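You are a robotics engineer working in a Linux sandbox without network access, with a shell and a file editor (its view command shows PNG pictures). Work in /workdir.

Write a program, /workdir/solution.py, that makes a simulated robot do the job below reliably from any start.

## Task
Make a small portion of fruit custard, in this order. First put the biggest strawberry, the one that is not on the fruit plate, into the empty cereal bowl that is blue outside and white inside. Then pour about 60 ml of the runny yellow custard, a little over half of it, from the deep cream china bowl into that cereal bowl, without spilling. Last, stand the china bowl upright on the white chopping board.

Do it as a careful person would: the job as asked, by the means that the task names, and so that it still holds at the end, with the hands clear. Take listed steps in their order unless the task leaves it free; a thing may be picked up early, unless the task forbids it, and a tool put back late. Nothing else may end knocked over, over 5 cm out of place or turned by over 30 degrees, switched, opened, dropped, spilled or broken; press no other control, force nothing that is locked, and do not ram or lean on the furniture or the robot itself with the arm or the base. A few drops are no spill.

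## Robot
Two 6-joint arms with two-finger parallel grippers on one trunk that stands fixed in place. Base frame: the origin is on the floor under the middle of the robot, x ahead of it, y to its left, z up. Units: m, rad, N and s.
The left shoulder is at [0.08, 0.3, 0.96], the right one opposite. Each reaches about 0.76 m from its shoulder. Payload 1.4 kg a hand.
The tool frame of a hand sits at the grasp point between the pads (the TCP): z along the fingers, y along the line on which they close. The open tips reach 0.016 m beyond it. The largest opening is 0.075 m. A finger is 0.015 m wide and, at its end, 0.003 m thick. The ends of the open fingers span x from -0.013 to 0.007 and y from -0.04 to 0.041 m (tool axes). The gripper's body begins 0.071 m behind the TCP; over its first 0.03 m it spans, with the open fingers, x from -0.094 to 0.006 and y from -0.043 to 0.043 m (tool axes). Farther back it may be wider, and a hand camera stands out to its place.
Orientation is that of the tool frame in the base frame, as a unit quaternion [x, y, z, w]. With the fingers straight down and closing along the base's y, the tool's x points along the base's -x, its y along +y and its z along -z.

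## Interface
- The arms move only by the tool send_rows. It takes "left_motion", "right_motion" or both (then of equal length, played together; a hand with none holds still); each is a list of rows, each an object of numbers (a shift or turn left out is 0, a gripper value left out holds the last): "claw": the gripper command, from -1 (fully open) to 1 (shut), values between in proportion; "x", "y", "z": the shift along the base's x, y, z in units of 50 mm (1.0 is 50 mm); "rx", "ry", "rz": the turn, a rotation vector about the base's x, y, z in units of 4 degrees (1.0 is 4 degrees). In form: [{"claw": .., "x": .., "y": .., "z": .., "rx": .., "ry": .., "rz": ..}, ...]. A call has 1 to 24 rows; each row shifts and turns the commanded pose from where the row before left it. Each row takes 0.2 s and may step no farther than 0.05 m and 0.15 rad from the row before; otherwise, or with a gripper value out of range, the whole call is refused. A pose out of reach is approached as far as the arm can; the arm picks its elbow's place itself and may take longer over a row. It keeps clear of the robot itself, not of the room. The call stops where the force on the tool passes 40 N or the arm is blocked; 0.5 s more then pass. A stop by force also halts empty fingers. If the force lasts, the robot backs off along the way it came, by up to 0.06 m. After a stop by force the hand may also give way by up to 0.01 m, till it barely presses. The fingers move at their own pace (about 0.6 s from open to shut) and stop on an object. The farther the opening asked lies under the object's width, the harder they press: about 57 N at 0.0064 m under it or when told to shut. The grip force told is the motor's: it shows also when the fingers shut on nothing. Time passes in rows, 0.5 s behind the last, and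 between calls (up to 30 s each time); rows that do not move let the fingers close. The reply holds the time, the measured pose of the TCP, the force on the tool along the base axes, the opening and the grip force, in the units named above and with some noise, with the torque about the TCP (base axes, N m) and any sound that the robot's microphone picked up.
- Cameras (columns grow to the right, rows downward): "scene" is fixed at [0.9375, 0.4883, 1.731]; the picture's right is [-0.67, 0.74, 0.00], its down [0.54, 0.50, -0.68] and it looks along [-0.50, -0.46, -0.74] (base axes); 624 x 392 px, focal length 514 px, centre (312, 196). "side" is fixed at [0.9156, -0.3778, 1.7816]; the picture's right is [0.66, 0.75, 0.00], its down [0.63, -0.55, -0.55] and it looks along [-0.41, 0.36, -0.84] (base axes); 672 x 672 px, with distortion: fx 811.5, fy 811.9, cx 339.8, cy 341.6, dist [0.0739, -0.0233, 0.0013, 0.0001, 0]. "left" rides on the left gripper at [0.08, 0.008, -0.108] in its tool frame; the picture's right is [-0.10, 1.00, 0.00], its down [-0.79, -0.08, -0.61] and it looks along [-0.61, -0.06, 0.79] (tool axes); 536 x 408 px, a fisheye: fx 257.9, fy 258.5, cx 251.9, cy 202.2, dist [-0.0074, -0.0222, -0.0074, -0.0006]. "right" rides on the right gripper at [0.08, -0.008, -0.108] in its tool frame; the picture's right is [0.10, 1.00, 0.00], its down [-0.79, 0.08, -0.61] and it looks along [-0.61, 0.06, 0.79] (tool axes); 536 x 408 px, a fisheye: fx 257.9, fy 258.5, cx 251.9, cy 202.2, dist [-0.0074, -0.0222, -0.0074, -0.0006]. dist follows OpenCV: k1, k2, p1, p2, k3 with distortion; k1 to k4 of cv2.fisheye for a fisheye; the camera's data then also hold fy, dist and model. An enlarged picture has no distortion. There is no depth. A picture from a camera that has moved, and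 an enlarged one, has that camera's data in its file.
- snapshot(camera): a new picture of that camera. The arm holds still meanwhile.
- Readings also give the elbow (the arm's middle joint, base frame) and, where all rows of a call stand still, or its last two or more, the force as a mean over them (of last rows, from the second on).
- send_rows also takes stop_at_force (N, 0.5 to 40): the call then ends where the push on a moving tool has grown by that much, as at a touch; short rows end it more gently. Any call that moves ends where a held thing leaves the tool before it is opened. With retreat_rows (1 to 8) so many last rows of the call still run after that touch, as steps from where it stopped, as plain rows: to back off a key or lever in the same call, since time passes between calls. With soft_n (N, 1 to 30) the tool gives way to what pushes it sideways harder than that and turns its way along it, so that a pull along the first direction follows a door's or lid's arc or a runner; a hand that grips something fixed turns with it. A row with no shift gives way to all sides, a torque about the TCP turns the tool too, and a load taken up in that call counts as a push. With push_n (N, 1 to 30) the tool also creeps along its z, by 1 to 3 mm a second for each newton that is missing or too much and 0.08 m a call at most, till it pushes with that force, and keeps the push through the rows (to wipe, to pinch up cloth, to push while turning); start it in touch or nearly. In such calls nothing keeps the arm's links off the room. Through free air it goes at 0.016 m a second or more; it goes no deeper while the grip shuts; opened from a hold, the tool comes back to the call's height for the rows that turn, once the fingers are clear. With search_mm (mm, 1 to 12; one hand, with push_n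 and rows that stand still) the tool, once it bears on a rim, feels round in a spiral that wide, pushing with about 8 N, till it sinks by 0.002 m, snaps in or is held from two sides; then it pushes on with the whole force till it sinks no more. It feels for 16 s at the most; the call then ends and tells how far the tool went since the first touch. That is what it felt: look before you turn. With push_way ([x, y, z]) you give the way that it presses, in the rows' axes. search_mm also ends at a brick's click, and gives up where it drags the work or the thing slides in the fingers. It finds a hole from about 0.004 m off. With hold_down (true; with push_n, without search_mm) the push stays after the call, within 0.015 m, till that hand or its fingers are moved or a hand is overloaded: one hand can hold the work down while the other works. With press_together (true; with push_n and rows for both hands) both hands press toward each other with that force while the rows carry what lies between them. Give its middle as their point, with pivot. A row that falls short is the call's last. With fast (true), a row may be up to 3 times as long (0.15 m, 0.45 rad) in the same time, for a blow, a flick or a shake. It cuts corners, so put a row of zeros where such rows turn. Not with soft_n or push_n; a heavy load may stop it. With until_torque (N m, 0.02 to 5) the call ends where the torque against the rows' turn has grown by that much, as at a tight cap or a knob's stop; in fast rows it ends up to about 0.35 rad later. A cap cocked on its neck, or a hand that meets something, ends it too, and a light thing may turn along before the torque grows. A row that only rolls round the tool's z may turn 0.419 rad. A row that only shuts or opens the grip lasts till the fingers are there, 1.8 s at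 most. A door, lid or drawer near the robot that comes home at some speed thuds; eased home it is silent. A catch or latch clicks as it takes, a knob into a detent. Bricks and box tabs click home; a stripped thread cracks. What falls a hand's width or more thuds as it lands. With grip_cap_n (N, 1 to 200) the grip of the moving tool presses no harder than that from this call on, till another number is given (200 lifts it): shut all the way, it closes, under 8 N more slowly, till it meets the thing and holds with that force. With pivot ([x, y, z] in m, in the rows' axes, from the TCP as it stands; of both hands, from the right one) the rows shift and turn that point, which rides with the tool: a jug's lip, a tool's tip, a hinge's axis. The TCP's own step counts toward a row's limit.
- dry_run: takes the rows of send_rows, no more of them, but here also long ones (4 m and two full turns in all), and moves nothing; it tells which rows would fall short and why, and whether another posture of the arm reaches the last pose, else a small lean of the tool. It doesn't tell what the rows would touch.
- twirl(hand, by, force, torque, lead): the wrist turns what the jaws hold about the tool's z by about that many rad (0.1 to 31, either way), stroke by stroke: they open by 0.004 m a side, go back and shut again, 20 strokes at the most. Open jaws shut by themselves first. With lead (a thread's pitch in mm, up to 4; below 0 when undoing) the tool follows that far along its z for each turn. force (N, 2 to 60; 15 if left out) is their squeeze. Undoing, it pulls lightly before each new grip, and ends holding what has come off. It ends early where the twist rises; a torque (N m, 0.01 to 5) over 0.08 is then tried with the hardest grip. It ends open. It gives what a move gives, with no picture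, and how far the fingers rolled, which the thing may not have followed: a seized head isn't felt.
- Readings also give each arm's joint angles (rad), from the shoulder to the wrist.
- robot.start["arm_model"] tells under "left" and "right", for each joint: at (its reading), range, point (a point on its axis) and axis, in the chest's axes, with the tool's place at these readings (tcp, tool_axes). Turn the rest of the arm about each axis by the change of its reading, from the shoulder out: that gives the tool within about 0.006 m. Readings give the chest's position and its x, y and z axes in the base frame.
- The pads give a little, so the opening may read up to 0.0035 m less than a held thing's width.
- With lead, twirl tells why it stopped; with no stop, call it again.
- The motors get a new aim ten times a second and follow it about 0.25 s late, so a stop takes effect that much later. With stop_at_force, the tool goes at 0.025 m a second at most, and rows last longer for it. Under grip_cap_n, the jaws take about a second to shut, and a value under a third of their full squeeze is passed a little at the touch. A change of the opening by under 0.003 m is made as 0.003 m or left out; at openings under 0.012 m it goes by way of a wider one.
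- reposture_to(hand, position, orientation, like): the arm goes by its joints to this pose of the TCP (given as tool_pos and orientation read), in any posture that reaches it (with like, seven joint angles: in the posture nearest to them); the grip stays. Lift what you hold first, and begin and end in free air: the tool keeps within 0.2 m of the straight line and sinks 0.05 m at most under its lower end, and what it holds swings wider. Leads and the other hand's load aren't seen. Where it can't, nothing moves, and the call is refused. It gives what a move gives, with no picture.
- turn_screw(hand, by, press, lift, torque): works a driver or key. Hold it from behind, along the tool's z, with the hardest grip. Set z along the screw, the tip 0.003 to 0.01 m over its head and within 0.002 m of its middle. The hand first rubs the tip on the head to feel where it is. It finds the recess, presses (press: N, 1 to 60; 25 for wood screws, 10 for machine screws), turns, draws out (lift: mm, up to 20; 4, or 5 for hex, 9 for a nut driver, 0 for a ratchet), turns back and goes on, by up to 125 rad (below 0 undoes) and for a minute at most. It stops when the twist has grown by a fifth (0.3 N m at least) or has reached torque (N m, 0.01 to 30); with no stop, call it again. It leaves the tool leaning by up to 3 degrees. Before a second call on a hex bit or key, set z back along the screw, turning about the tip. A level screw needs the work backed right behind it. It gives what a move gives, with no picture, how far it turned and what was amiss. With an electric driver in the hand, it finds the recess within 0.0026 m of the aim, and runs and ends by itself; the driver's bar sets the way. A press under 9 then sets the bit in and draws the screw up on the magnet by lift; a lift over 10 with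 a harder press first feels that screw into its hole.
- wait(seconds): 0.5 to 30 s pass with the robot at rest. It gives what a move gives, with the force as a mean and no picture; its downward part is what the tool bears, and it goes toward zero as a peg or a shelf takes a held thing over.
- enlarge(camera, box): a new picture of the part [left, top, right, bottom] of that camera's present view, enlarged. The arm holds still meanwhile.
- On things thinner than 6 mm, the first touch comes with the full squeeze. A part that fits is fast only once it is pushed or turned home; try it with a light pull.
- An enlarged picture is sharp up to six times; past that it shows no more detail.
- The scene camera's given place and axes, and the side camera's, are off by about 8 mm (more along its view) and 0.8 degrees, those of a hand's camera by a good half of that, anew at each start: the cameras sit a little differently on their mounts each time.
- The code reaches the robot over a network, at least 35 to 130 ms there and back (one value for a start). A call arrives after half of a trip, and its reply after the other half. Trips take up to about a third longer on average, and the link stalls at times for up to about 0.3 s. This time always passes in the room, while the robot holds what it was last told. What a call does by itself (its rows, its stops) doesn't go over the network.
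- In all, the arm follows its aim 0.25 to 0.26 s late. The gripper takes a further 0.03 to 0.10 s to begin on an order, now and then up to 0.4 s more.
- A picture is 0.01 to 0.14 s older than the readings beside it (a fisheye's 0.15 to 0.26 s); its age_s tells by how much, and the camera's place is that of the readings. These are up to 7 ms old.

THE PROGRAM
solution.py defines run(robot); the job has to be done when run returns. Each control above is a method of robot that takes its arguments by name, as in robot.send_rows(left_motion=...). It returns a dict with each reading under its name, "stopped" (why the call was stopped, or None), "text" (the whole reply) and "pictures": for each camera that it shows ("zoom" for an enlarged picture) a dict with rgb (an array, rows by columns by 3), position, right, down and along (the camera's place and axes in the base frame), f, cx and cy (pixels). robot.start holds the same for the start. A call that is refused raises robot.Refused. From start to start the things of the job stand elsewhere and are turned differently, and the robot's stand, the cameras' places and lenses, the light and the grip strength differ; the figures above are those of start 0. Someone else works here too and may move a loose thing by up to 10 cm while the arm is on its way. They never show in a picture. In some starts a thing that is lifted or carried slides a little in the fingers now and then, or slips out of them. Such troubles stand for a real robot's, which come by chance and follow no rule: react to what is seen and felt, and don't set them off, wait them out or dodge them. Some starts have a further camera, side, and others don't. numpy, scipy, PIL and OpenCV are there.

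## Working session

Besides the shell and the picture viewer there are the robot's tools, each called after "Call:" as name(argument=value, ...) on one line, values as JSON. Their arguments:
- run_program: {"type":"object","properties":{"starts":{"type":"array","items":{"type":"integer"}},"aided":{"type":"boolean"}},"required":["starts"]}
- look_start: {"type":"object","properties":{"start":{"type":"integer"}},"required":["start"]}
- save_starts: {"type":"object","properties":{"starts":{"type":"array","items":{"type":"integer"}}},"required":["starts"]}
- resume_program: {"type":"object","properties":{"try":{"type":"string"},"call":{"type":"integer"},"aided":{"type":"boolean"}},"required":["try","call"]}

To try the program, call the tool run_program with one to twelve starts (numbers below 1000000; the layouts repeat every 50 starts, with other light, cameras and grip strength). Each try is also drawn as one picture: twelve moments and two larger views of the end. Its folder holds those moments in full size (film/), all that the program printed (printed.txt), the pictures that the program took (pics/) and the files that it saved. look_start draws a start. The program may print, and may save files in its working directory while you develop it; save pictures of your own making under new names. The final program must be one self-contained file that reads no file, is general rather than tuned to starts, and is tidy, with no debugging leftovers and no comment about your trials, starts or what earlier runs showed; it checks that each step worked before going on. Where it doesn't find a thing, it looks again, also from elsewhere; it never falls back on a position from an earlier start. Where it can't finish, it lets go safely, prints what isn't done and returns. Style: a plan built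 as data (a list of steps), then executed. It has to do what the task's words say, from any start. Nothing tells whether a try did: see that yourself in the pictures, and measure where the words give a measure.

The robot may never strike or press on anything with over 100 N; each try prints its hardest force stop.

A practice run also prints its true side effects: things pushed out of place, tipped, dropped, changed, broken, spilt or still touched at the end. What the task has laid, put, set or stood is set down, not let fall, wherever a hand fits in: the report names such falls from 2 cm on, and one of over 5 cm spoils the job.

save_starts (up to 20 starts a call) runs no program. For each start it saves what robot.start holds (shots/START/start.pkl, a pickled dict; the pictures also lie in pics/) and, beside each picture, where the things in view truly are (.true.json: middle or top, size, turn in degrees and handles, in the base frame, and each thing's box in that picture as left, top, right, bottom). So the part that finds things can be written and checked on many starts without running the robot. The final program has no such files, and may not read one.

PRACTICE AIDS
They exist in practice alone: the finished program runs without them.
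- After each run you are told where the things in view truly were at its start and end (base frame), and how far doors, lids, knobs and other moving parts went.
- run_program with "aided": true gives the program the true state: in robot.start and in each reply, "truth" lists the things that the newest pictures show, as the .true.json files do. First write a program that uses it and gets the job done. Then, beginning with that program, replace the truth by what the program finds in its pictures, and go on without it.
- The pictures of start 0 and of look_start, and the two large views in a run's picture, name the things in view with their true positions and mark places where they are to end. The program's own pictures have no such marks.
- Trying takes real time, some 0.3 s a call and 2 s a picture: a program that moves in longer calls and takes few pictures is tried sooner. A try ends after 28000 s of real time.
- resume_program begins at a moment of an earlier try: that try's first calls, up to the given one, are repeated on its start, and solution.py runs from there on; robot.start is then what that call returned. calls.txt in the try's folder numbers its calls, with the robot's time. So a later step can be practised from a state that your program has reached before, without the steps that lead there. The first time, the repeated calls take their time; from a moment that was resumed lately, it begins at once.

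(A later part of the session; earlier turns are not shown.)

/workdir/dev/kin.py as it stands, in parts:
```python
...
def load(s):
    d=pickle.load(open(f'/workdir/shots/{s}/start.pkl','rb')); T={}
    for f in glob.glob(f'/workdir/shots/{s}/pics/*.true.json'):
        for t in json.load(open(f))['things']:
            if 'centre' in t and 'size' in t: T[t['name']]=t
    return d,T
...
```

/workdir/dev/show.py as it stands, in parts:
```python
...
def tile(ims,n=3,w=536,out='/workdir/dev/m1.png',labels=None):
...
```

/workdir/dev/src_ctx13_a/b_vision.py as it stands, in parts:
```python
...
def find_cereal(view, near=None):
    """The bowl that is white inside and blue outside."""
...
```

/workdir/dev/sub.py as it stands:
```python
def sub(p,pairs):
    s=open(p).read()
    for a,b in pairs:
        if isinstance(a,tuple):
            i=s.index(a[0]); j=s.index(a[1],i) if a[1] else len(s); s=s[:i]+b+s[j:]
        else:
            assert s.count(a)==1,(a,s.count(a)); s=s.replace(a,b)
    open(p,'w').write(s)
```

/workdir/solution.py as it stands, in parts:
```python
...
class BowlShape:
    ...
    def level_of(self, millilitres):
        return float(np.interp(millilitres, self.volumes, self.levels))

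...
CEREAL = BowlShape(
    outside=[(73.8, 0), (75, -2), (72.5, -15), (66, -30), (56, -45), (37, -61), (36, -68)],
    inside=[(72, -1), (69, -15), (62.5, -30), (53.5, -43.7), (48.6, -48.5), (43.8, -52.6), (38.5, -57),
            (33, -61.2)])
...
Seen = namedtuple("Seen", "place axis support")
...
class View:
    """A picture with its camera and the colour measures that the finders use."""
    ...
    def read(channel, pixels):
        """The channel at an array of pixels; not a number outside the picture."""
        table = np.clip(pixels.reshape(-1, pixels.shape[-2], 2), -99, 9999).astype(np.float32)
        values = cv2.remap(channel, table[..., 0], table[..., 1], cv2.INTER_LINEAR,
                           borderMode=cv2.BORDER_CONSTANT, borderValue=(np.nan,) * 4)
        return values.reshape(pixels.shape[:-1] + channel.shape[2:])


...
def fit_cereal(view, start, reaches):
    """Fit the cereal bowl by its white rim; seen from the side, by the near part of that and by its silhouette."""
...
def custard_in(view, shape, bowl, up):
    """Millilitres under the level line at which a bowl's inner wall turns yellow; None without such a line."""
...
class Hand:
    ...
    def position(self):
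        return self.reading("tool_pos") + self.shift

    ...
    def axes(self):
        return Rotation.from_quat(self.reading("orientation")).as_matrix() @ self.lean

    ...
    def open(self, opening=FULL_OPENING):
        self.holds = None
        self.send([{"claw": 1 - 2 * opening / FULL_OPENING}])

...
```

Call:
run_program(starts=[709773,556221,557785,118436,53668,735566,656805,753333,772167,411412,923088,913334])

```text
start 709773: the program ran to its end; ended at 217 s after 178 calls; force stops 0; side effects: none; picture: runs/077_start709773/film.png
truly, at the start (base frame, m): big strawberry middle [0.452, -0.039, 0.918], turned 153.0 degrees; cereal bowl middle [0.634, -0.006, 0.934], turned 157.0 degrees; deep china bowl middle [0.512, -0.345, 0.926], turned -57.0 degrees; chopping board top [0.536, 0.292, 0.912], turned -98.0 degrees; chopping board middle [0.536, 0.292, 0.906], turned -98.0 degrees; top counter drawer middle [0.632, -0.25, 0.771], slid to 0.0 (shut 0.0, open 0.475); spoon middle [0.682, -0.315, 0.909], turned 85.0 degrees; kitchen scale tare button middle [0.708, 0.289, 0.919], slid to -0.0 (shut 0.0, open 0.002); baking cupboard door middle [0.434, 0.363, 0.506], turned to 0.0 degrees (shut 0.0, open 108.0); second counter drawer middle [0.632, -0.25, 0.629], slid to 0.0 (shut 0.0, open 0.475)
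truly, at the end (base frame, m): big strawberry middle [0.656, 0.004, 0.927], turned 147.0 degrees; cereal bowl middle [0.634, -0.006, 0.934], turned 156.0 degrees; deep china bowl middle [0.484, 0.212, 0.938], turned -1.0 degrees; chopping board top [0.536, 0.292, 0.912], turned -98.0 degrees; chopping board middle [0.536, 0.292, 0.906], turned -98.0 degrees; spoon middle [0.682, -0.315, 0.909], turned 85.0 degrees; kitchen scale tare button middle [0.708, 0.289, 0.919], slid to -0.0 (shut 0.0, open 0.002); top counter drawer middle [0.632, -0.25, 0.771], slid to 0.0 (shut 0.0, open 0.475)
truly, parts that move: top counter drawer slides from 0 (shut) to 475 (open) mm: 0 at the start, 0 to 0 on the way, 0 at the end; kitchen scale tare button slides from 0 (shut) to 2 (open) mm: -0 at the start, -0 to -0 on the way, -0 at the end; baking cupboard door turns from 0 (shut) to 108 (open) degrees: 0 at the start, 0 to 0 on the way, 0 at the end; second counter drawer slides from 0 (shut) to 475 (open) mm: 0 at the start, 0 to 0 on the way, 0 at the end
Done, with about 56 ml of custard poured.

start 556221: the program ran to its end; ended at 208 s after 162 calls; force stops 0; side effects: none; picture: runs/077_start556221/film.png
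truly, at the start (base frame, m): big strawberry middle [0.441, -0.138, 0.918], turned 132.0 degrees; cereal bowl middle [0.606, -0.074, 0.934], turned 6.0 degrees; deep china bowl middle [0.544, -0.301, 0.926], turned 51.0 degrees; chopping board top [0.491, 0.238, 0.912], turned -84.0 degrees; chopping board middle [0.491, 0.238, 0.906], turned -84.0 degrees; top counter drawer middle [0.632, -0.2, 0.771], slid to 0.0 (shut 0.0, open 0.475); spoon middle [0.682, -0.265, 0.909], turned 85.0 degrees; kitchen scale tare button middle [0.708, 0.339, 0.919], slid to -0.0 (shut 0.0, open 0.002); baking cupboard door middle [0.434, 0.413, 0.506], turned to 0.0 degrees (shut 0.0, open 108.0); second counter drawer middle [0.632, -0.2, 0.629], slid to 0.0 (shut 0.0, open 0.475)
truly, at the end (base frame, m): big strawberry middle [0.616, -0.061, 0.926], turned 126.0 degrees; cereal bowl middle [0.606, -0.074, 0.934], turned 6.0 degrees; deep china bowl middle [0.517, 0.174, 0.938], turned 96.0 degrees; chopping board top [0.491, 0.238, 0.912], turned -84.0 degrees; chopping board middle [0.491, 0.238, 0.906], turned -84.0 degrees; spoon middle [0.682, -0.265, 0.909], turned 85.0 degrees; kitchen scale tare button middle [0.708, 0.339, 0.919], slid to -0.0 (shut 0.0, open 0.002)
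truly, parts that move: top counter drawer slides from 0 (shut) to 475 (open) mm: 0 at the start, 0 to 0 on the way, 0 at the end; kitchen scale tare button slides from 0 (shut) to 2 (open) mm: -0 at the start, -0 to -0 on the way, -0 at the end; baking cupboard door turns from 0 (shut) to 108 (open) degrees: 0 at the start, 0 to 0 on the way, 0 at the end; second counter drawer slides from 0 (shut) to 475 (open) mm: 0 at the start, 0 to 0 on the way, 0 at the end
Done, with about 60 ml of custard poured.

start 557785: the program ran to its end; ended at 447 s after 395 calls; force stops 0; side effects: none; picture: runs/077_start557785/film.png
truly, at the start (base frame, m): big strawberry middle [0.417, -0.066, 0.918], turned -140.0 degrees; cereal bowl middle [0.612, -0.044, 0.934], turned 88.0 degrees; deep china bowl middle [0.45, -0.249, 0.926], turned -165.0 degrees; chopping board top [0.51, 0.221, 0.912], turned 80.0 degrees; chopping board middle [0.51, 0.221, 0.906], turned 80.0 degrees; top counter drawer middle [0.632, -0.25, 0.771], slid to 0.0 (shut 0.0, open 0.475); kitchen scale tare button middle [0.708, 0.289, 0.919], slid to -0.0 (shut 0.0, open 0.002); baking cupboard door middle [0.434, 0.363, 0.506], turned to 0.0 degrees (shut 0.0, open 108.0); spoon middle [0.682, -0.315, 0.909], turned 85.0 degrees; second counter drawer middle [0.632, -0.25, 0.629], slid to 0.0 (shut 0.0, open 0.475)
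truly, at the end (base frame, m): big strawberry middle [0.601, -0.029, 0.925], turned -13.0 degrees; cereal bowl middle [0.612, -0.044, 0.934], turned 88.0 degrees; deep china bowl middle [0.502, 0.155, 0.938], turned -165.0 degrees; chopping board top [0.51, 0.221, 0.912], turned 80.0 degrees; chopping board middle [0.51, 0.221, 0.906], turned 80.0 degrees; kitchen scale tare button middle [0.708, 0.289, 0.919], slid to -0.0 (shut 0.0, open 0.002)
truly, parts that move: top counter drawer slides from 0 (shut) to 475 (open) mm: 0 at the start, 0 to 0 on the way, 0 at the end; kitchen scale tare button slides from 0 (shut) to 2 (open) mm: -0 at the start, -0 to -0 on the way, -0 at the end; baking cupboard door turns from 0 (shut) to 108 (open) degrees: 0 at the start, 0 to 0 on the way, 0 at the end; second counter drawer slides from 0 (shut) to 475 (open) mm: 0 at the start, 0 to 0 on the way, 0 at the end
Trouble while trying to pour 60 ml of custard into the cereal bowl: the china bowl has slid too far in the fingers.
Trouble while trying to pour 60 ml of custard into the cereal bowl: the china bowl has slid too far in the fingers.
Done, with about 56 ml of custard poured.

start 118436: the program ran to its end; ended at 249 s after 202 calls; force stops 0; side effects: none; picture: runs/077_start118436/film.png
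truly, at the start (base frame, m): big strawberry middle [0.466, -0.074, 0.918], turned -64.0 degrees; cereal bowl middle [0.592, -0.095, 0.934], turned -90.0 degrees; deep china bowl middle [0.472, -0.258, 0.926], turned 155.0 degrees; chopping board top [0.528, 0.182, 0.912], turned -87.0 degrees; chopping board middle [0.528, 0.182, 0.906], turned -87.0 degrees; top counter drawer middle [0.632, -0.25, 0.771], slid to 0.0 (shut 0.0, open 0.475); spoon middle [0.682, -0.315, 0.909], turned 85.0 degrees; kitchen scale tare button middle [0.708, 0.289, 0.919], slid to -0.0 (shut 0.0, open 0.002); baking cupboard door middle [0.434, 0.363, 0.506], turned to 0.0 degrees (shut 0.0, open 108.0); second counter drawer middle [0.632, -0.25, 0.629], slid to 0.0 (shut 0.0, open 0.475)
truly, at the end (base frame, m): big strawberry middle [0.608, -0.085, 0.926], turned -48.0 degrees; cereal bowl middle [0.592, -0.095, 0.934], turned -90.0 degrees; deep china bowl middle [0.561, 0.123, 0.938], turned -176.0 degrees; chopping board top [0.528, 0.182, 0.912], turned -87.0 degrees; chopping board middle [0.528, 0.182, 0.906], turned -87.0 degrees; spoon middle [0.682, -0.315, 0.909], turned 85.0 degrees; top counter drawer middle [0.632, -0.25, 0.771], slid to 0.0 (shut 0.0, open 0.475); kitchen scale tare button middle [0.708, 0.289, 0.919], slid to -0.0 (shut 0.0, open 0.002)
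truly, parts that move: top counter drawer slides from 0 (shut) to 475 (open) mm: 0 at the start, 0 to 0 on the way, 0 at the end; kitchen scale tare button slides from 0 (shut) to 2 (open) mm: -0 at the start, -0 to -0 on the way, -0 at the end; baking cupboard door turns from 0 (shut) to 108 (open) degrees: 0 at the start, 0 to 0 on the way, 0 at the end; second counter drawer slides from 0 (shut) to 475 (open) mm: 0 at the start, 0 to 0 on the way, 0 at the end
Trouble while trying to pour 60 ml of custard into the cereal bowl: the china bowl has slid too far in the fingers.
Done, with about 61 ml of custard poured.

start 53668: the program ran to its end; ended at 234 s after 195 calls; force stops 0; side effects: none; picture: runs/077_start53668/film.png
truly, at the start (base frame, m): big strawberry middle [0.476, 0.074, 0.918], turned 84.0 degrees; cereal bowl middle [0.603, 0.003, 0.934], turned 100.0 degrees; deep china bowl middle [0.552, -0.269, 0.926], turned -26.0 degrees; chopping board top [0.569, 0.289, 0.912], turned 83.0 degrees; chopping board middle [0.569, 0.289, 0.906], turned 83.0 degrees; top counter drawer middle [0.682, -0.2, 0.771], slid to 0.0 (shut 0.0, open 0.475); spoon middle [0.732, -0.265, 0.909], turned 85.0 degrees; kitchen scale tare button middle [0.758, 0.339, 0.919], slid to -0.0 (shut 0.0, open 0.002); second counter drawer middle [0.682, -0.2, 0.629], slid to 0.0 (shut 0.0, open 0.475); baking cupboard door middle [0.484, 0.413, 0.506], turned to 0.0 degrees (shut 0.0, open 108.0)
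truly, at the end (base frame, m): big strawberry middle [0.629, 0.016, 0.928], turned 76.0 degrees; cereal bowl middle [0.605, 0.006, 0.934], turned 99.0 degrees; deep china bowl middle [0.514, 0.206, 0.938], turned 21.0 degrees; chopping board top [0.569, 0.289, 0.912], turned 83.0 degrees; chopping board middle [0.569, 0.289, 0.906], turned 83.0 degrees; spoon middle [0.732, -0.265, 0.909], turned 85.0 degrees; kitchen scale tare button middle [0.758, 0.339, 0.919], slid to -0.0 (shut 0.0, open 0.002); top counter drawer middle [0.682, -0.2, 0.771], slid to 0.0 (shut 0.0, open 0.475)
truly, parts that move: top counter drawer slides from 0 (shut) to 475 (open) mm: 0 at the start, 0 to 0 on the way, 0 at the end; kitchen scale tare button slides from 0 (shut) to 2 (open) mm: -0 at the start, -0 to -0 on the way, -0 at the end; second counter drawer slides from 0 (shut) to 475 (open) mm: 0 at the start, 0 to 0 on the way, 0 at the end; baking cupboard door turns from 0 (shut) to 108 (open) degrees: 0 at the start, 0 to 0 on the way, 0 at the end
Done, with about 60 ml of custard poured.

start 735566: the program ran to its end; ended at 201 s after 162 calls; force stops 0; side effects: none; picture: runs/077_start735566/film.png
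truly, at the start (base frame, m): big strawberry middle [0.415, -0.019, 0.918], turned -65.0 degrees; cereal bowl middle [0.62, -0.051, 0.934], turned 88.0 degrees; deep china bowl middle [0.455, -0.283, 0.926], turned 52.0 degrees; chopping board top [0.497, 0.269, 0.912], turned -74.0 degrees; chopping board middle [0.497, 0.269, 0.906], turned -74.0 degrees; top counter drawer middle [0.632, -0.25, 0.771], slid to 0.0 (shut 0.0, open 0.475); spoon middle [0.682, -0.315, 0.909], turned 85.0 degrees; kitchen scale tare button middle [0.708, 0.289, 0.919], slid to -0.0 (shut 0.0, open 0.002); baking cupboard door middle [0.434, 0.363, 0.506], turned to 0.0 degrees (shut 0.0, open 108.0); second counter drawer middle [0.632, -0.25, 0.629], slid to 0.0 (shut 0.0, open 0.475)
truly, at the end (base frame, m): big strawberry middle [0.627, -0.037, 0.926], turned -99.0 degrees; cereal bowl middle [0.62, -0.051, 0.934], turned 88.0 degrees; deep china bowl middle [0.51, 0.198, 0.938], turned 94.0 degrees; chopping board top [0.497, 0.269, 0.912], turned -74.0 degrees; chopping board middle [0.497, 0.269, 0.906], turned -74.0 degrees; spoon middle [0.682, -0.315, 0.909], turned 85.0 degrees; kitchen scale tare button middle [0.708, 0.289, 0.919], slid to -0.0 (shut 0.0, open 0.002)
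truly, parts that move: top counter drawer slides from 0 (shut) to 475 (open) mm: 0 at the start, 0 to 0 on the way, 0 at the end; kitchen scale tare button slides from 0 (shut) to 2 (open) mm: -0 at the start, -0 to -0 on the way, -0 at the end; baking cupboard door turns from 0 (shut) to 108 (open) degrees: 0 at the start, 0 to 0 on the way, 0 at the end; second counter drawer slides from 0 (shut) to 475 (open) mm: 0 at the start, 0 to 0 on the way, 0 at the end
Done, with about 60 ml of custard poured.

start 656805: the program ran to its end; ended at 253 s after 208 calls; force stops 0; side effects: none; picture: runs/077_start656805/film.png
truly, at the start (base frame, m): big strawberry middle [0.458, -0.155, 0.918], turned -51.0 degrees; cereal bowl middle [0.592, -0.095, 0.934], turned -90.0 degrees; deep china bowl middle [0.553, -0.36, 0.926], turned 1.0 degrees; chopping board top [0.521, 0.229, 0.912], turned -81.0 degrees; chopping board middle [0.521, 0.229, 0.906], turned -81.0 degrees; top counter drawer middle [0.632, -0.25, 0.771], slid to 0.0 (shut 0.0, open 0.475); spoon middle [0.682, -0.315, 0.909], turned 85.0 degrees; kitchen scale tare button middle [0.708, 0.289, 0.919], slid to -0.0 (shut 0.0, open 0.002); baking cupboard door middle [0.434, 0.363, 0.506], turned to 0.0 degrees (shut 0.0, open 108.0); second counter drawer middle [0.632, -0.25, 0.629], slid to 0.0 (shut 0.0, open 0.475)
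truly, at the end (base frame, m): big strawberry middle [0.606, -0.084, 0.926], turned -46.0 degrees; cereal bowl middle [0.592, -0.095, 0.934], turned -90.0 degrees; deep china bowl middle [0.542, 0.173, 0.938], turned 52.0 degrees; chopping board top [0.521, 0.229, 0.912], turned -81.0 degrees; chopping board middle [0.521, 0.229, 0.906], turned -81.0 degrees; spoon middle [0.682, -0.315, 0.909], turned 85.0 degrees; top counter drawer middle [0.632, -0.25, 0.771], slid to 0.0 (shut 0.0, open 0.475)
truly, parts that move: top counter drawer slides from 0 (shut) to 475 (open) mm: 0 at the start, 0 to 0 on the way, 0 at the end; kitchen scale tare button slides from 0 (shut) to 2 (open) mm: -0 at the start, -0 to -0 on the way, -0 at the end; baking cupboard door turns from 0 (shut) to 108 (open) degrees: 0 at the start, 0 to 0 on the way, 0 at the end; second counter drawer slides from 0 (shut) to 475 (open) mm: 0 at the start, 0 to 0 on the way, 0 at the end
Done, with about 60 ml of custard poured.

start 753333: the program ran to its end; ended at 371 s after 332 calls; force stops 0; side effects: none; picture: runs/077_start753333/film.png
truly, at the start (base frame, m): big strawberry middle [0.465, -0.018, 0.918], turned 163.0 degrees; cereal bowl middle [0.611, -0.091, 0.934], turned 79.0 degrees; deep china bowl middle [0.511, -0.258, 0.926], turned 88.0 degrees; chopping board top [0.511, 0.23, 0.912], turned -100.0 degrees; chopping board middle [0.511, 0.23, 0.906], turned -100.0 degrees; top counter drawer middle [0.632, -0.25, 0.771], slid to 0.0 (shut 0.0, open 0.475); spoon middle [0.682, -0.315, 0.909], turned 85.0 degrees; kitchen scale tare button middle [0.708, 0.289, 0.919], slid to -0.0 (shut 0.0, open 0.002); baking cupboard door middle [0.434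, 0.363, 0.506], turned to 0.0 degrees (shut 0.0, open 108.0); second counter drawer middle [0.632, -0.25, 0.629], slid to 0.0 (shut 0.0, open 0.475)
truly, at the end (base frame, m): big strawberry middle [0.629, -0.083, 0.926], turned 152.0 degrees; cereal bowl middle [0.611, -0.091, 0.934], turned 79.0 degrees; deep china bowl middle [0.512, 0.162, 0.938], turned 133.0 degrees; chopping board top [0.511, 0.23, 0.912], turned -100.0 degrees; chopping board middle [0.511, 0.23, 0.906], turned -100.0 degrees; spoon middle [0.682, -0.315, 0.909], turned 85.0 degrees; top counter drawer middle [0.632, -0.25, 0.771], slid to 0.0 (shut 0.0, open 0.475)
truly, parts that move: top counter drawer slides from 0 (shut) to 475 (open) mm: 0 at the start, 0 to 0 on the way, 0 at the end; kitchen scale tare button slides from 0 (shut) to 2 (open) mm: -0 at the start, -0 to -0 on the way, -0 at the end; baking cupboard door turns from 0 (shut) to 108 (open) degrees: 0 at the start, 0 to 0 on the way, 0 at the end; second counter drawer slides from 0 (shut) to 475 (open) mm: 0 at the start, 0 to 0 on the way, 0 at the end
Trouble while trying to pour 60 ml of custard into the cereal bowl: the china bowl has slid too far in the fingers.
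Trouble while trying to pour 60 ml of custard into the cereal bowl: the china bowl has slid too far in the fingers.
Trouble while trying to pour 60 ml of custard into the cereal bowl: the grip on the china bowl gives way.
Done, with about 57 ml of custard poured.

start 772167: the program ran to its end; ended at 171 s after 138 calls; force stops 0; side effects: none; picture: runs/077_start772167/film.png
truly, at the start (base frame, m): big strawberry middle [0.461, -0.164, 0.918], turned -38.0 degrees; cereal bowl middle [0.611, -0.072, 0.934], turned 169.0 degrees; deep china bowl middle [0.578, -0.342, 0.926], turned -4.0 degrees; chopping board top [0.506, 0.129, 0.912], turned 180.0 degrees; chopping board middle [0.506, 0.129, 0.906], turned 180.0 degrees; top counter drawer middle [0.632, -0.25, 0.771], slid to 0.0 (shut 0.0, open 0.475); spoon middle [0.682, -0.315, 0.909], turned 85.0 degrees; kitchen scale tare button middle [0.708, 0.289, 0.919], slid to -0.0 (shut 0.0, open 0.002); baking cupboard door middle [0.434, 0.363, 0.506], turned to 0.0 degrees (shut 0.0, open 108.0); second counter drawer middle [0.632, -0.25, 0.629], slid to 0.0 (shut 0.0, open 0.475)
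truly, at the end (base frame, m): big strawberry middle [0.632, -0.064, 0.926], turned -30.0 degrees; cereal bowl middle [0.611, -0.072, 0.934], turned 169.0 degrees; deep china bowl middle [0.585, 0.111, 0.938], turned 41.0 degrees; chopping board top [0.506, 0.129, 0.912], turned 180.0 degrees; chopping board middle [0.506, 0.129, 0.906], turned 180.0 degrees; spoon middle [0.682, -0.315, 0.909], turned 85.0 degrees; top counter drawer middle [0.632, -0.25, 0.771], slid to 0.0 (shut 0.0, open 0.475)
truly, parts that move: top counter drawer slides from 0 (shut) to 475 (open) mm: 0 at the start, 0 to 0 on the way, 0 at the end; kitchen scale tare button slides from 0 (shut) to 2 (open) mm: -0 at the start, -0 to -0 on the way, -0 at the end; baking cupboard door turns from 0 (shut) to 108 (open) degrees: 0 at the start, 0 to 0 on the way, 0 at the end; second counter drawer slides from 0 (shut) to 475 (open) mm: 0 at the start, 0 to 0 on the way, 0 at the end
Done, with about 62 ml of custard poured.

start 411412: the program ran to its end; ended at 224 s after 184 calls; force stops 0; side effects: none; picture: runs/077_start411412/film.png
truly, at the start (base frame, m): big strawberry middle [0.426, -0.169, 0.918], turned -56.0 degrees; cereal bowl middle [0.598, -0.112, 0.934], turned -65.0 degrees; deep china bowl middle [0.538, -0.414, 0.926], turned 11.0 degrees; chopping board top [0.501, 0.251, 0.912], turned -90.0 degrees; chopping board middle [0.501, 0.251, 0.906], turned -90.0 degrees; top counter drawer middle [0.632, -0.3, 0.771], slid to 0.0 (shut 0.0, open 0.475); spoon middle [0.682, -0.365, 0.909], turned 85.0 degrees; baking cupboard door middle [0.434, 0.313, 0.506], turned to 0.0 degrees (shut 0.0, open 108.0); kitchen scale tare button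 middle [0.708, 0.239, 0.919], slid to -0.0 (shut 0.0, open 0.002); second counter drawer middle [0.632, -0.3, 0.629], slid to 0.0 (shut 0.0, open 0.475)
truly, at the end (base frame, m): big strawberry middle [0.618, -0.11, 0.926], turned -44.0 degrees; cereal bowl middle [0.598, -0.112, 0.934], turned -65.0 degrees; deep china bowl middle [0.487, 0.19, 0.938], turned 57.0 degrees; chopping board top [0.501, 0.251, 0.912], turned -90.0 degrees; chopping board middle [0.501, 0.251, 0.906], turned -90.0 degrees; spoon middle [0.682, -0.365, 0.909], turned 85.0 degrees; top counter drawer middle [0.632, -0.3, 0.771], slid to 0.0 (shut 0.0, open 0.475)
truly, parts that move: top counter drawer slides from 0 (shut) to 475 (open) mm: 0 at the start, 0 to 0 on the way, 0 at the end; baking cupboard door turns from 0 (shut) to 108 (open) degrees: 0 at the start, 0 to 0 on the way, 0 at the end; kitchen scale tare button slides from 0 (shut) to 2 (open) mm: -0 at the start, -0 to -0 on the way, -0 at the end; second counter drawer slides from 0 (shut) to 475 (open) mm: 0 at the start, 0 to 0 on the way, 0 at the end
Done, with about 59 ml of custard poured.

start 923088: the program ran to its end; ended at 203 s after 169 calls; force stops 0; side effects: none; picture: runs/077_start923088/film.png
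truly, at the start (base frame, m): big strawberry middle [0.478, 0.003, 0.918], turned 164.0 degrees; cereal bowl middle [0.608, -0.131, 0.934], turned -90.0 degrees; deep china bowl middle [0.503, -0.309, 0.926], turned 160.0 degrees; chopping board top [0.513, 0.317, 0.912], turned -74.0 degrees; chopping board middle [0.513, 0.317, 0.906], turned -74.0 degrees; top counter drawer middle [0.632, -0.25, 0.771], slid to 0.0 (shut 0.0, open 0.475); spoon middle [0.682, -0.315, 0.909], turned 85.0 degrees; kitchen scale tare button middle [0.708, 0.289, 0.919], slid to -0.0 (shut 0.0, open 0.002); baking cupboard door middle [0.434, 0.363, 0.506], turned to 0.0 degrees (shut 0.0, open 108.0); second counter drawer middle [0.632, -0.25, 0.629], slid to 0.0 (shut 0.0, open 0.475)
truly, at the end (base frame, m): big strawberry middle [0.611, -0.133, 0.926], turned 144.0 degrees; cereal bowl middle [0.608, -0.131, 0.934], turned -90.0 degrees; deep china bowl middle [0.518, 0.22, 0.938], turned -145.0 degrees; chopping board top [0.513, 0.317, 0.912], turned -74.0 degrees; chopping board middle [0.513, 0.317, 0.906], turned -74.0 degrees; spoon middle [0.682, -0.315, 0.909], turned 85.0 degrees; top counter drawer middle [0.632, -0.25, 0.771], slid to 0.0 (shut 0.0, open 0.475); kitchen scale tare button middle [0.708, 0.289, 0.919], slid to -0.0 (shut 0.0, open 0.002)
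truly, parts that move: top counter drawer slides from 0 (shut) to 475 (open) mm: 0 at the start, 0 to 0 on the way, 0 at the end; kitchen scale tare button slides from 0 (shut) to 2 (open) mm: -0 at the start, -0 to -0 on the way, -0 at the end; baking cupboard door turns from 0 (shut) to 108 (open) degrees: 0 at the start, 0 to 0 on the way, 0 at the end; second counter drawer slides from 0 (shut) to 475 (open) mm: 0 at the start, 0 to 0 on the way, 0 at the end
Done, with about 61 ml of custard poured.

start 913334: the program ran to its end; ended at 233 s after 177 calls; force stops 0; side effects: none; picture: runs/077_start913334/film.png
truly, at the start (base frame, m): big strawberry middle [0.554, -0.024, 0.918], turned 160.0 degrees; cereal bowl middle [0.546, -0.15, 0.934], turned 179.0 degrees; deep china bowl middle [0.527, -0.304, 0.926], turned -7.0 degrees; chopping board top [0.51, 0.264, 0.912], turned 78.0 degrees; chopping board middle [0.51, 0.264, 0.906], turned 78.0 degrees; top counter drawer middle [0.632, -0.3, 0.771], slid to 0.0 (shut 0.0, open 0.475); spoon middle [0.682, -0.365, 0.909], turned 85.0 degrees; baking cupboard door middle [0.434, 0.313, 0.506], turned to 0.0 degrees (shut 0.0, open 108.0); kitchen scale tare button middle [0.708, 0.239, 0.919], slid to -0.0 (shut 0.0, open 0.002); second counter drawer middle [0.632, -0.3, 0.629], slid to 0.0 (shut 0.0, open 0.475)
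truly, at the end (base frame, m): big strawberry middle [0.545, -0.15, 0.926], turned 104.0 degrees; cereal bowl middle [0.546, -0.15, 0.934], turned 179.0 degrees; deep china bowl middle [0.527, 0.191, 0.938], turned 40.0 degrees; chopping board top [0.51, 0.264, 0.912], turned 78.0 degrees; chopping board middle [0.51, 0.264, 0.906], turned 78.0 degrees; spoon middle [0.682, -0.365, 0.909], turned 85.0 degrees; top counter drawer middle [0.632, -0.3, 0.771], slid to 0.0 (shut 0.0, open 0.475)
truly, parts that move: top counter drawer slides from 0 (shut) to 475 (open) mm: 0 at the start, 0 to 0 on the way, 0 at the end; baking cupboard door turns from 0 (shut) to 108 (open) degrees: 0 at the start, 0 to 0 on the way, 0 at the end; kitchen scale tare button slides from 0 (shut) to 2 (open) mm: -0 at the start, -0 to -0 on the way, -0 at the end; second counter drawer slides from 0 (shut) to 475 (open) mm: 0 at the start, 0 to 0 on the way, 0 at the end
Done, with about 61 ml of custard poured.
```

```bash
cd /workdir && cat dev/t62.py | head -60; cat dev/show.py; cat runs/077_start709773/pics/$(ls runs/077_start709773/pics | grep zoom.json | tail -1)
```

```text
import glob,re,numpy as np
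F=[];L=[]
for d in sorted(glob.glob('/workdir/runs/02[2-9]_*')+glob.glob('/workdir/runs/03*')):
    try: lines=open(d+'/log.txt').read().split('\n')
    except: continue
    seq=[];hold=None;out=[]
    for l in lines:
        m=re.search(r'hold read ([\d.]+) want ([\d.]+).*tilt (\d+)',l)
        if m: hold=tuple(map(float,m.groups()))
        m=re.search(r'CUSTARD ([\d.]+) POURED ([-\d.]+)',l)
        if m:
            c,p=map(float,m.groups()); out.append((c,p,hold)); hold=None
    if not out: continue
    s=' '.join('%.0f'%p+('(%.1f/%.1f/%d)'%h if h else '') for c,p,h in out[1:])
    first=next((p for c,p,h in out[1:] if h),None)
    if first is not None: F.append(first)
    L.append(out[-1][1])
    print(d.split('/')[-1],'fill %.0f'%out[0][0],s)
F=np.array(F);L=np.array(L);print(np.sort(F).round(0),F.mean(),F.std());print(np.sort(L).round(0))
import sys,pickle,glob,numpy as np,cv2
def tile(ims,n=3,w=536,out='/workdir/dev/m1.png',labels=None):
    T=[]
    for i,im in enumerate(ims):
        s=w/im.shape[1]; t=cv2.resize(np.ascontiguousarray(im),None,fx=s,fy=s,interpolation=cv2.INTER_AREA) if s!=1 else im.copy()
        if labels: cv2.putText(t,str(labels[i]),(4,16),0,0.5,(255,0,255),1)
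        T.append(t)
    rows=[]
    for i in range(0,len(T),n):
        h=max(t.shape[0] for t in T[i:i+n]); r=np.zeros((h,w*n,3),np.uint8)
        for j,t in enumerate(T[i:i+n]): r[:t.shape[0],j*w:j*w+t.shape[1]]=t
        rows.append(r)
    cv2.imwrite(out,np.vstack(rows)[:,:,::-1])
def last(pat='*'): return sorted(glob.glob(f'/workdir/runs/{pat}'))[-1]
{"position": [0.528, 0.126, 1.2481], "right": [-0.7189, -0.1289, -0.6831], "down": [-0.0391, 0.9886, -0.1453], "along": [0.6941, -0.0778, -0.7157], "f": 690.0, "cx": -108.2, "cy": 534.2, "age_s": 0.182}
```

```bash
cd /workdir && cat > dev/endcheck.py <<'EOF'
"""endcheck.py RUNPREFIX: custard in the cereal bowl from the last close-up, and a tile of the end pictures."""
import sys,glob,json,numpy as np,cv2
sys.path.insert(0,'/workdir'); sys.path.insert(0,'/workdir/dev')
import solution as S
from show import tile
ims=[];labels=[]
for d in sorted(glob.glob(f'/workdir/runs/{sys.argv[1]}*')):
    z=sorted(glob.glob(d+'/pics/*_zoom.png'),key=lambda p:int(p.split('/')[-1].split('_')[0]))[-1]
    pic=json.load(open(z[:-3]+'json')); pic['rgb']=cv2.imread(z)[:,:,::-1].copy()
    v=S.View(pic)
    c=(v.size/2-v.centre)/v.focal; ray=v.axes@np.array([c[0],c[1],1.0])
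    best=None
    for dz in (-0.02,-0.01,0,0.01,0.02):
        p=v.position+ray*(S.CEREAL_Z+dz-v.position[2])/ray[2]
        f=S.fit_cereal(v,S.Seen(p,S.UP,0),(0.016,0.010,0.005,0.003,0.002,0.001))
        if best is None or f.support>best.support: best=f
    ml=S.custard_in(v,S.CEREAL,best,best.axis)
    depth=S.CEREAL.level_of(ml)-S.CEREAL.floor if ml else 0
    r=S.BERRY_RADIUS; cap=np.pi*depth**2*(r-depth/3)*1e6
    said=open(d+'/printed.txt').read().strip().split('\n')[-1]
    print(d.split('/')[-1],'fit %.2f'%best.support,'under the line %.0f ml, less berry %.0f ml'%(ml or 0,(ml or 0)-cap),'|',said)
    film=cv2.imread(sorted(glob.glob(d+'/film/*.png'))[-1])[:,:,::-1]
    h=280; a=cv2.resize(film,(int(film.shape[1]*h/film.shape[0]),h),interpolation=cv2.INTER_AREA)
    b=cv2.resize(pic['rgb'],(h,h),interpolation=cv2.INTER_AREA)
    ims.append(np.hstack([a,b])); labels.append(d.split('start')[-1])
tile(ims,n=3,w=620,labels=labels)
EOF
python3 dev/endcheck.py 077
```

```text
077_start118436 fit 0.33 under the line 28 ml, less berry 26 ml | Done, with about 61 ml of custard poured.
077_start411412 fit 0.44 under the line 164 ml, less berry 146 ml | Done, with about 59 ml of custard poured.
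077_start53668 fit 0.83 under the line 79 ml, less berry 71 ml | Done, with about 60 ml of custard poured.
077_start556221 fit 0.26 under the line 0 ml, less berry 0 ml | Done, with about 60 ml of custard poured.
077_start557785 fit 0.47 under the line 135 ml, less berry 120 ml | Done, with about 56 ml of custard poured.
077_start656805 fit 0.25 under the line 0 ml, less berry 0 ml | Done, with about 60 ml of custard poured.
077_start709773 fit 0.56 under the line 117 ml, less berry 104 ml | Done, with about 56 ml of custard poured.
077_start735566 fit 0.28 under the line 43 ml, less berry 39 ml | Done, with about 60 ml of custard poured.
077_start753333 fit 0.54 under the line 129 ml, less berry 115 ml | Done, with about 57 ml of custard poured.
077_start772167 fit 0.48 under the line 105 ml, less berry 94 ml | Done, with about 62 ml of custard poured.
077_start913334 fit 0.47 under the line 4 ml, less berry 4 ml | Done, with about 61 ml of custard poured.
077_start923088 fit 0.32 under the line 0 ml, less berry 0 ml | Done, with about 61 ml of custard poured.
```

```bash
cd /workdir && python3 - <<'EOF'
import sys
sys.path.insert(0,'dev')
from sub import sub
sub('dev/endcheck.py',[("""    best=None
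    for dz in (-0.02,-0.01,0,0.01,0.02):
        p=v.position+ray*(S.CEREAL_Z+dz-v.position[2])/ray[2]
        f=S.fit_cereal(v,S.Seen(p,S.UP,0),(0.016,0.010,0.005,0.003,0.002,0.001))
        if best is None or f.support>best.support: best=f
""","""    n=int(z.split('/')[-1].split('_')[0])
    w=[p for p in sorted(glob.glob(d+'/pics/*_left.png')) if int(p.split('/')[-1].split('_')[0])<n][-1]
    wp=json.load(open(w[:-3]+'json')); wp['rgb']=cv2.imread(w)[:,:,::-1].copy()
    rough=S.find_cereal(S.View(wp),v.position+ray*(S.CEREAL_Z-v.position[2])/ray[2])
    best=S.fit_cereal(v,rough,(0.005,0.003,0.002,0.001))
""")])
EOF
python3 dev/endcheck.py 077
```

```text
077_start118436 fit 0.80 under the line 83 ml, less berry 74 ml | Done, with about 61 ml of custard poured.
077_start411412 fit 0.82 under the line 83 ml, less berry 74 ml | Done, with about 59 ml of custard poured.
077_start53668 fit 0.83 under the line 79 ml, less berry 71 ml | Done, with about 60 ml of custard poured.
077_start556221 fit 0.78 under the line 83 ml, less berry 74 ml | Done, with about 60 ml of custard poured.
077_start557785 fit 0.79 under the line 78 ml, less berry 70 ml | Done, with about 56 ml of custard poured.
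077_start656805 fit 0.85 under the line 83 ml, less berry 74 ml | Done, with about 60 ml of custard poured.
077_start709773 fit 0.81 under the line 75 ml, less berry 67 ml | Done, with about 56 ml of custard poured.
077_start735566 fit 0.78 under the line 82 ml, less berry 74 ml | Done, with about 60 ml of custard poured.
077_start753333 fit 0.83 under the line 79 ml, less berry 71 ml | Done, with about 57 ml of custard poured.
077_start772167 fit 0.79 under the line 86 ml, less berry 77 ml | Done, with about 62 ml of custard poured.
077_start913334 fit 0.82 under the line 87 ml, less berry 78 ml | Done, with about 61 ml of custard poured.
077_start923088 fit 0.78 under the line 83 ml, less berry 74 ml | Done, with about 61 ml of custard poured.
```

```bash
cd /workdir && cat dev/exp_dump.py; cat dev/build.sh; for s in 556221 709773 913334; do echo == $s; awk '{print $1":"$4}' runs/077_start$s/calls.txt | grep -v send_rows | tr '\n' ' '; echo; done
```

```text
import numpy as np
from scipy.spatial.transform import Rotation as Rot
def run(robot):
    r=robot.wait(seconds=0.5)
    p=np.array(r['right_tool_pos']); d=(np.array([0.50,-0.36,1.07])-p)/0.05/12
    r=robot.send_rows(right_motion=[dict(x=d[0],y=d[1],z=d[2])]*12)
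    A=Rot.from_quat(r['right_orientation']).as_matrix(); a=np.arctan2(A[1,1],A[0,1])+np.radians(30)
    for i in range(2):
        r=robot.send_rows(right_motion=[dict(rx=-np.sin(a),ry=np.cos(a))]*13)
    r=robot.wait(seconds=6); p=robot.snapshot(camera='scene')
    print([(t['centre'],t.get('tilt')) for t in p.get('truth',[]) if 'china' in t['name'] and 'centre' in t])
#!/bin/sh
# build.sh [dev]: assemble solution.py
cd /workdir
cat src/[a-y]_*.py > solution.py
[ "$1" = dev ] && cat src/z_debug.py >> solution.py
python -c "import ast;ast.parse(open('solution.py').read())" && wc -l solution.py
== 556221
1:snapshot 2:snapshot 7:snapshot 8:snapshot 9:snapshot 12:snapshot 13:snapshot 14:snapshot 22:snapshot 23:snapshot 24:snapshot 32:snapshot 33:snapshot 38:snapshot 39:enlarge 41:snapshot 42:snapshot 46:snapshot 47:snapshot 48:snapshot 51:snapshot 52:snapshot 53:snapshot 65:snapshot 66:enlarge 70:snapshot 71:enlarge 72:enlarge 75:snapshot 76:enlarge 77:enlarge 78:wait 79:enlarge 80:wait 81:enlarge 91:wait 92:wait 93:wait 95:wait 98:snapshot 99:enlarge 101:snapshot 102:enlarge 103:enlarge 104:wait 105:enlarge 106:wait 107:enlarge 118:wait 119:wait 120:wait 122:wait 126:snapshot 127:enlarge 129:snapshot 130:enlarge 131:enlarge 132:wait 133:enlarge 134:wait 135:enlarge 136:snapshot 137:enlarge 139:snapshot 140:snapshot 142:snapshot 143:snapshot 159:snapshot 160:snapshot 
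== 709773
1:snapshot 2:snapshot 8:snapshot 9:snapshot 10:snapshot 13:snapshot 14:snapshot 15:snapshot 25:snapshot 26:snapshot 27:snapshot 41:snapshot 42:snapshot 47:snapshot 48:enlarge 50:snapshot 51:snapshot 55:snapshot 56:snapshot 57:snapshot 60:snapshot 61:snapshot 62:snapshot 73:snapshot 74:enlarge 79:snapshot 80:enlarge 81:enlarge 83:snapshot 84:enlarge 85:enlarge 86:wait 87:enlarge 88:wait 89:enlarge 99:wait 100:wait 101:wait 103:wait 106:snapshot 107:enlarge 112:snapshot 113:enlarge 114:enlarge 118:snapshot 119:enlarge 120:enlarge 121:wait 122:enlarge 123:wait 124:enlarge 134:wait 135:wait 136:wait 138:wait 141:snapshot 142:enlarge 146:snapshot 147:enlarge 148:enlarge 149:wait 150:enlarge 151:wait 152:enlarge 153:snapshot 154:enlarge 156:snapshot 157:snapshot 159:snapshot 160:snapshot 175:snapshot 176:snapshot 
== 913334
1:snapshot 2:snapshot 7:snapshot 8:snapshot 9:snapshot 12:snapshot 13:snapshot 14:snapshot 38:snapshot 39:snapshot 40:snapshot 48:snapshot 49:snapshot 54:snapshot 55:enlarge 57:snapshot 58:snapshot 62:snapshot 63:snapshot 64:snapshot 67:snapshot 68:snapshot 69:snapshot 81:snapshot 82:enlarge 86:snapshot 87:enlarge 88:enlarge 90:snapshot 91:enlarge 92:enlarge 93:wait 94:enlarge 95:wait 96:enlarge 106:wait 107:wait 108:wait 110:wait 114:snapshot 115:enlarge 118:snapshot 119:enlarge 120:enlarge 121:wait 122:enlarge 123:wait 124:enlarge 134:wait 135:wait 136:wait 138:wait 142:snapshot 143:enlarge 145:snapshot 146:enlarge 147:enlarge 148:wait 149:enlarge 150:wait 151:enlarge 152:snapshot 153:enlarge 155:snapshot 156:snapshot 159:snapshot 160:snapshot 174:snapshot 175:snapshot 
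```

```bash
cd /workdir && cp dev/exp_dump.py solution.py
```

```text
(no output)
```

Call:
resume_program(try="077_start556221", call=81)

```text
start 556221: the program ran to its end; ended at 120 s after 6 calls; force stops 0; side effects: slurry bowl tipped; spilled 110 ml or g; slurry bowl is still touched; something was spilt; picture: runs/078_start556221/film.png
truly, at the start (base frame, m): big strawberry middle [0.441, -0.138, 0.918], turned 132.0 degrees; cereal bowl middle [0.606, -0.074, 0.934], turned 6.0 degrees; deep china bowl middle [0.544, -0.301, 0.926], turned 51.0 degrees; chopping board top [0.491, 0.238, 0.912], turned -84.0 degrees; chopping board middle [0.491, 0.238, 0.906], turned -84.0 degrees; top counter drawer middle [0.632, -0.2, 0.771], slid to 0.0 (shut 0.0, open 0.475); spoon middle [0.682, -0.265, 0.909], turned 85.0 degrees; kitchen scale tare button middle [0.708, 0.339, 0.919], slid to -0.0 (shut 0.0, open 0.002); baking cupboard door middle [0.434, 0.413, 0.506], turned to 0.0 degrees (shut 0.0, open 108.0); second counter drawer middle [0.632, -0.2, 0.629], slid to 0.0 (shut 0.0, open 0.475)
truly, at the end (base frame, m): big strawberry middle [0.616, -0.061, 0.926], turned 126.0 degrees; cereal bowl middle [0.606, -0.074, 0.934], turned 6.0 degrees; deep china bowl middle [0.516, -0.368, 1.058], turned 8.0 degrees; chopping board top [0.491, 0.238, 0.912], turned -84.0 degrees; spoon middle [0.682, -0.265, 0.909], turned 85.0 degrees; lid middle [0.838, 0.218, 1.139], turned -24.0 degrees; glass sugar bowl middle [0.77, -0.138, 0.926], turned -90.0 degrees; chopping board middle [0.491, 0.238, 0.906], turned -84.0 degrees; whisk middle [0.725, -0.53, 0.927], turned 86.0 degrees; smoked glass bowl middle [0.839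, -0.008, 0.926], turned -90.0 degrees; milk bottle middle [0.838, 0.218, 1.021], turned -24.0 degrees; fluted glass bowl middle [0.809, -0.243, 0.928], turned -90.0 degrees; saffron box lid middle [0.847, -0.099, 0.93], turned -92.0 degrees; saffron box middle [0.846, -0.098, 0.925], turned -92.0 degrees; top counter drawer middle [0.632, -0.2, 0.771], slid to 0.0 (shut 0.0, open 0.475); grape middle [0.879, -0.062, 0.927], turned -90.0 degrees
truly, parts that move: top counter drawer slides from 0 (shut) to 475 (open) mm: 0 at the start, 0 to 0 on the way, 0 at the end; kitchen scale tare button slides from 0 (shut) to 2 (open) mm: -0 at the start, -0 to -0 on the way, -0 at the end; baking cupboard door turns from 0 (shut) to 108 (open) degrees: 0 at the start, 0 to 0 on the way, 0 at the end; second counter drawer slides from 0 (shut) to 475 (open) mm: 0 at the start, 0 to 0 on the way, 0 at the end
[]
```

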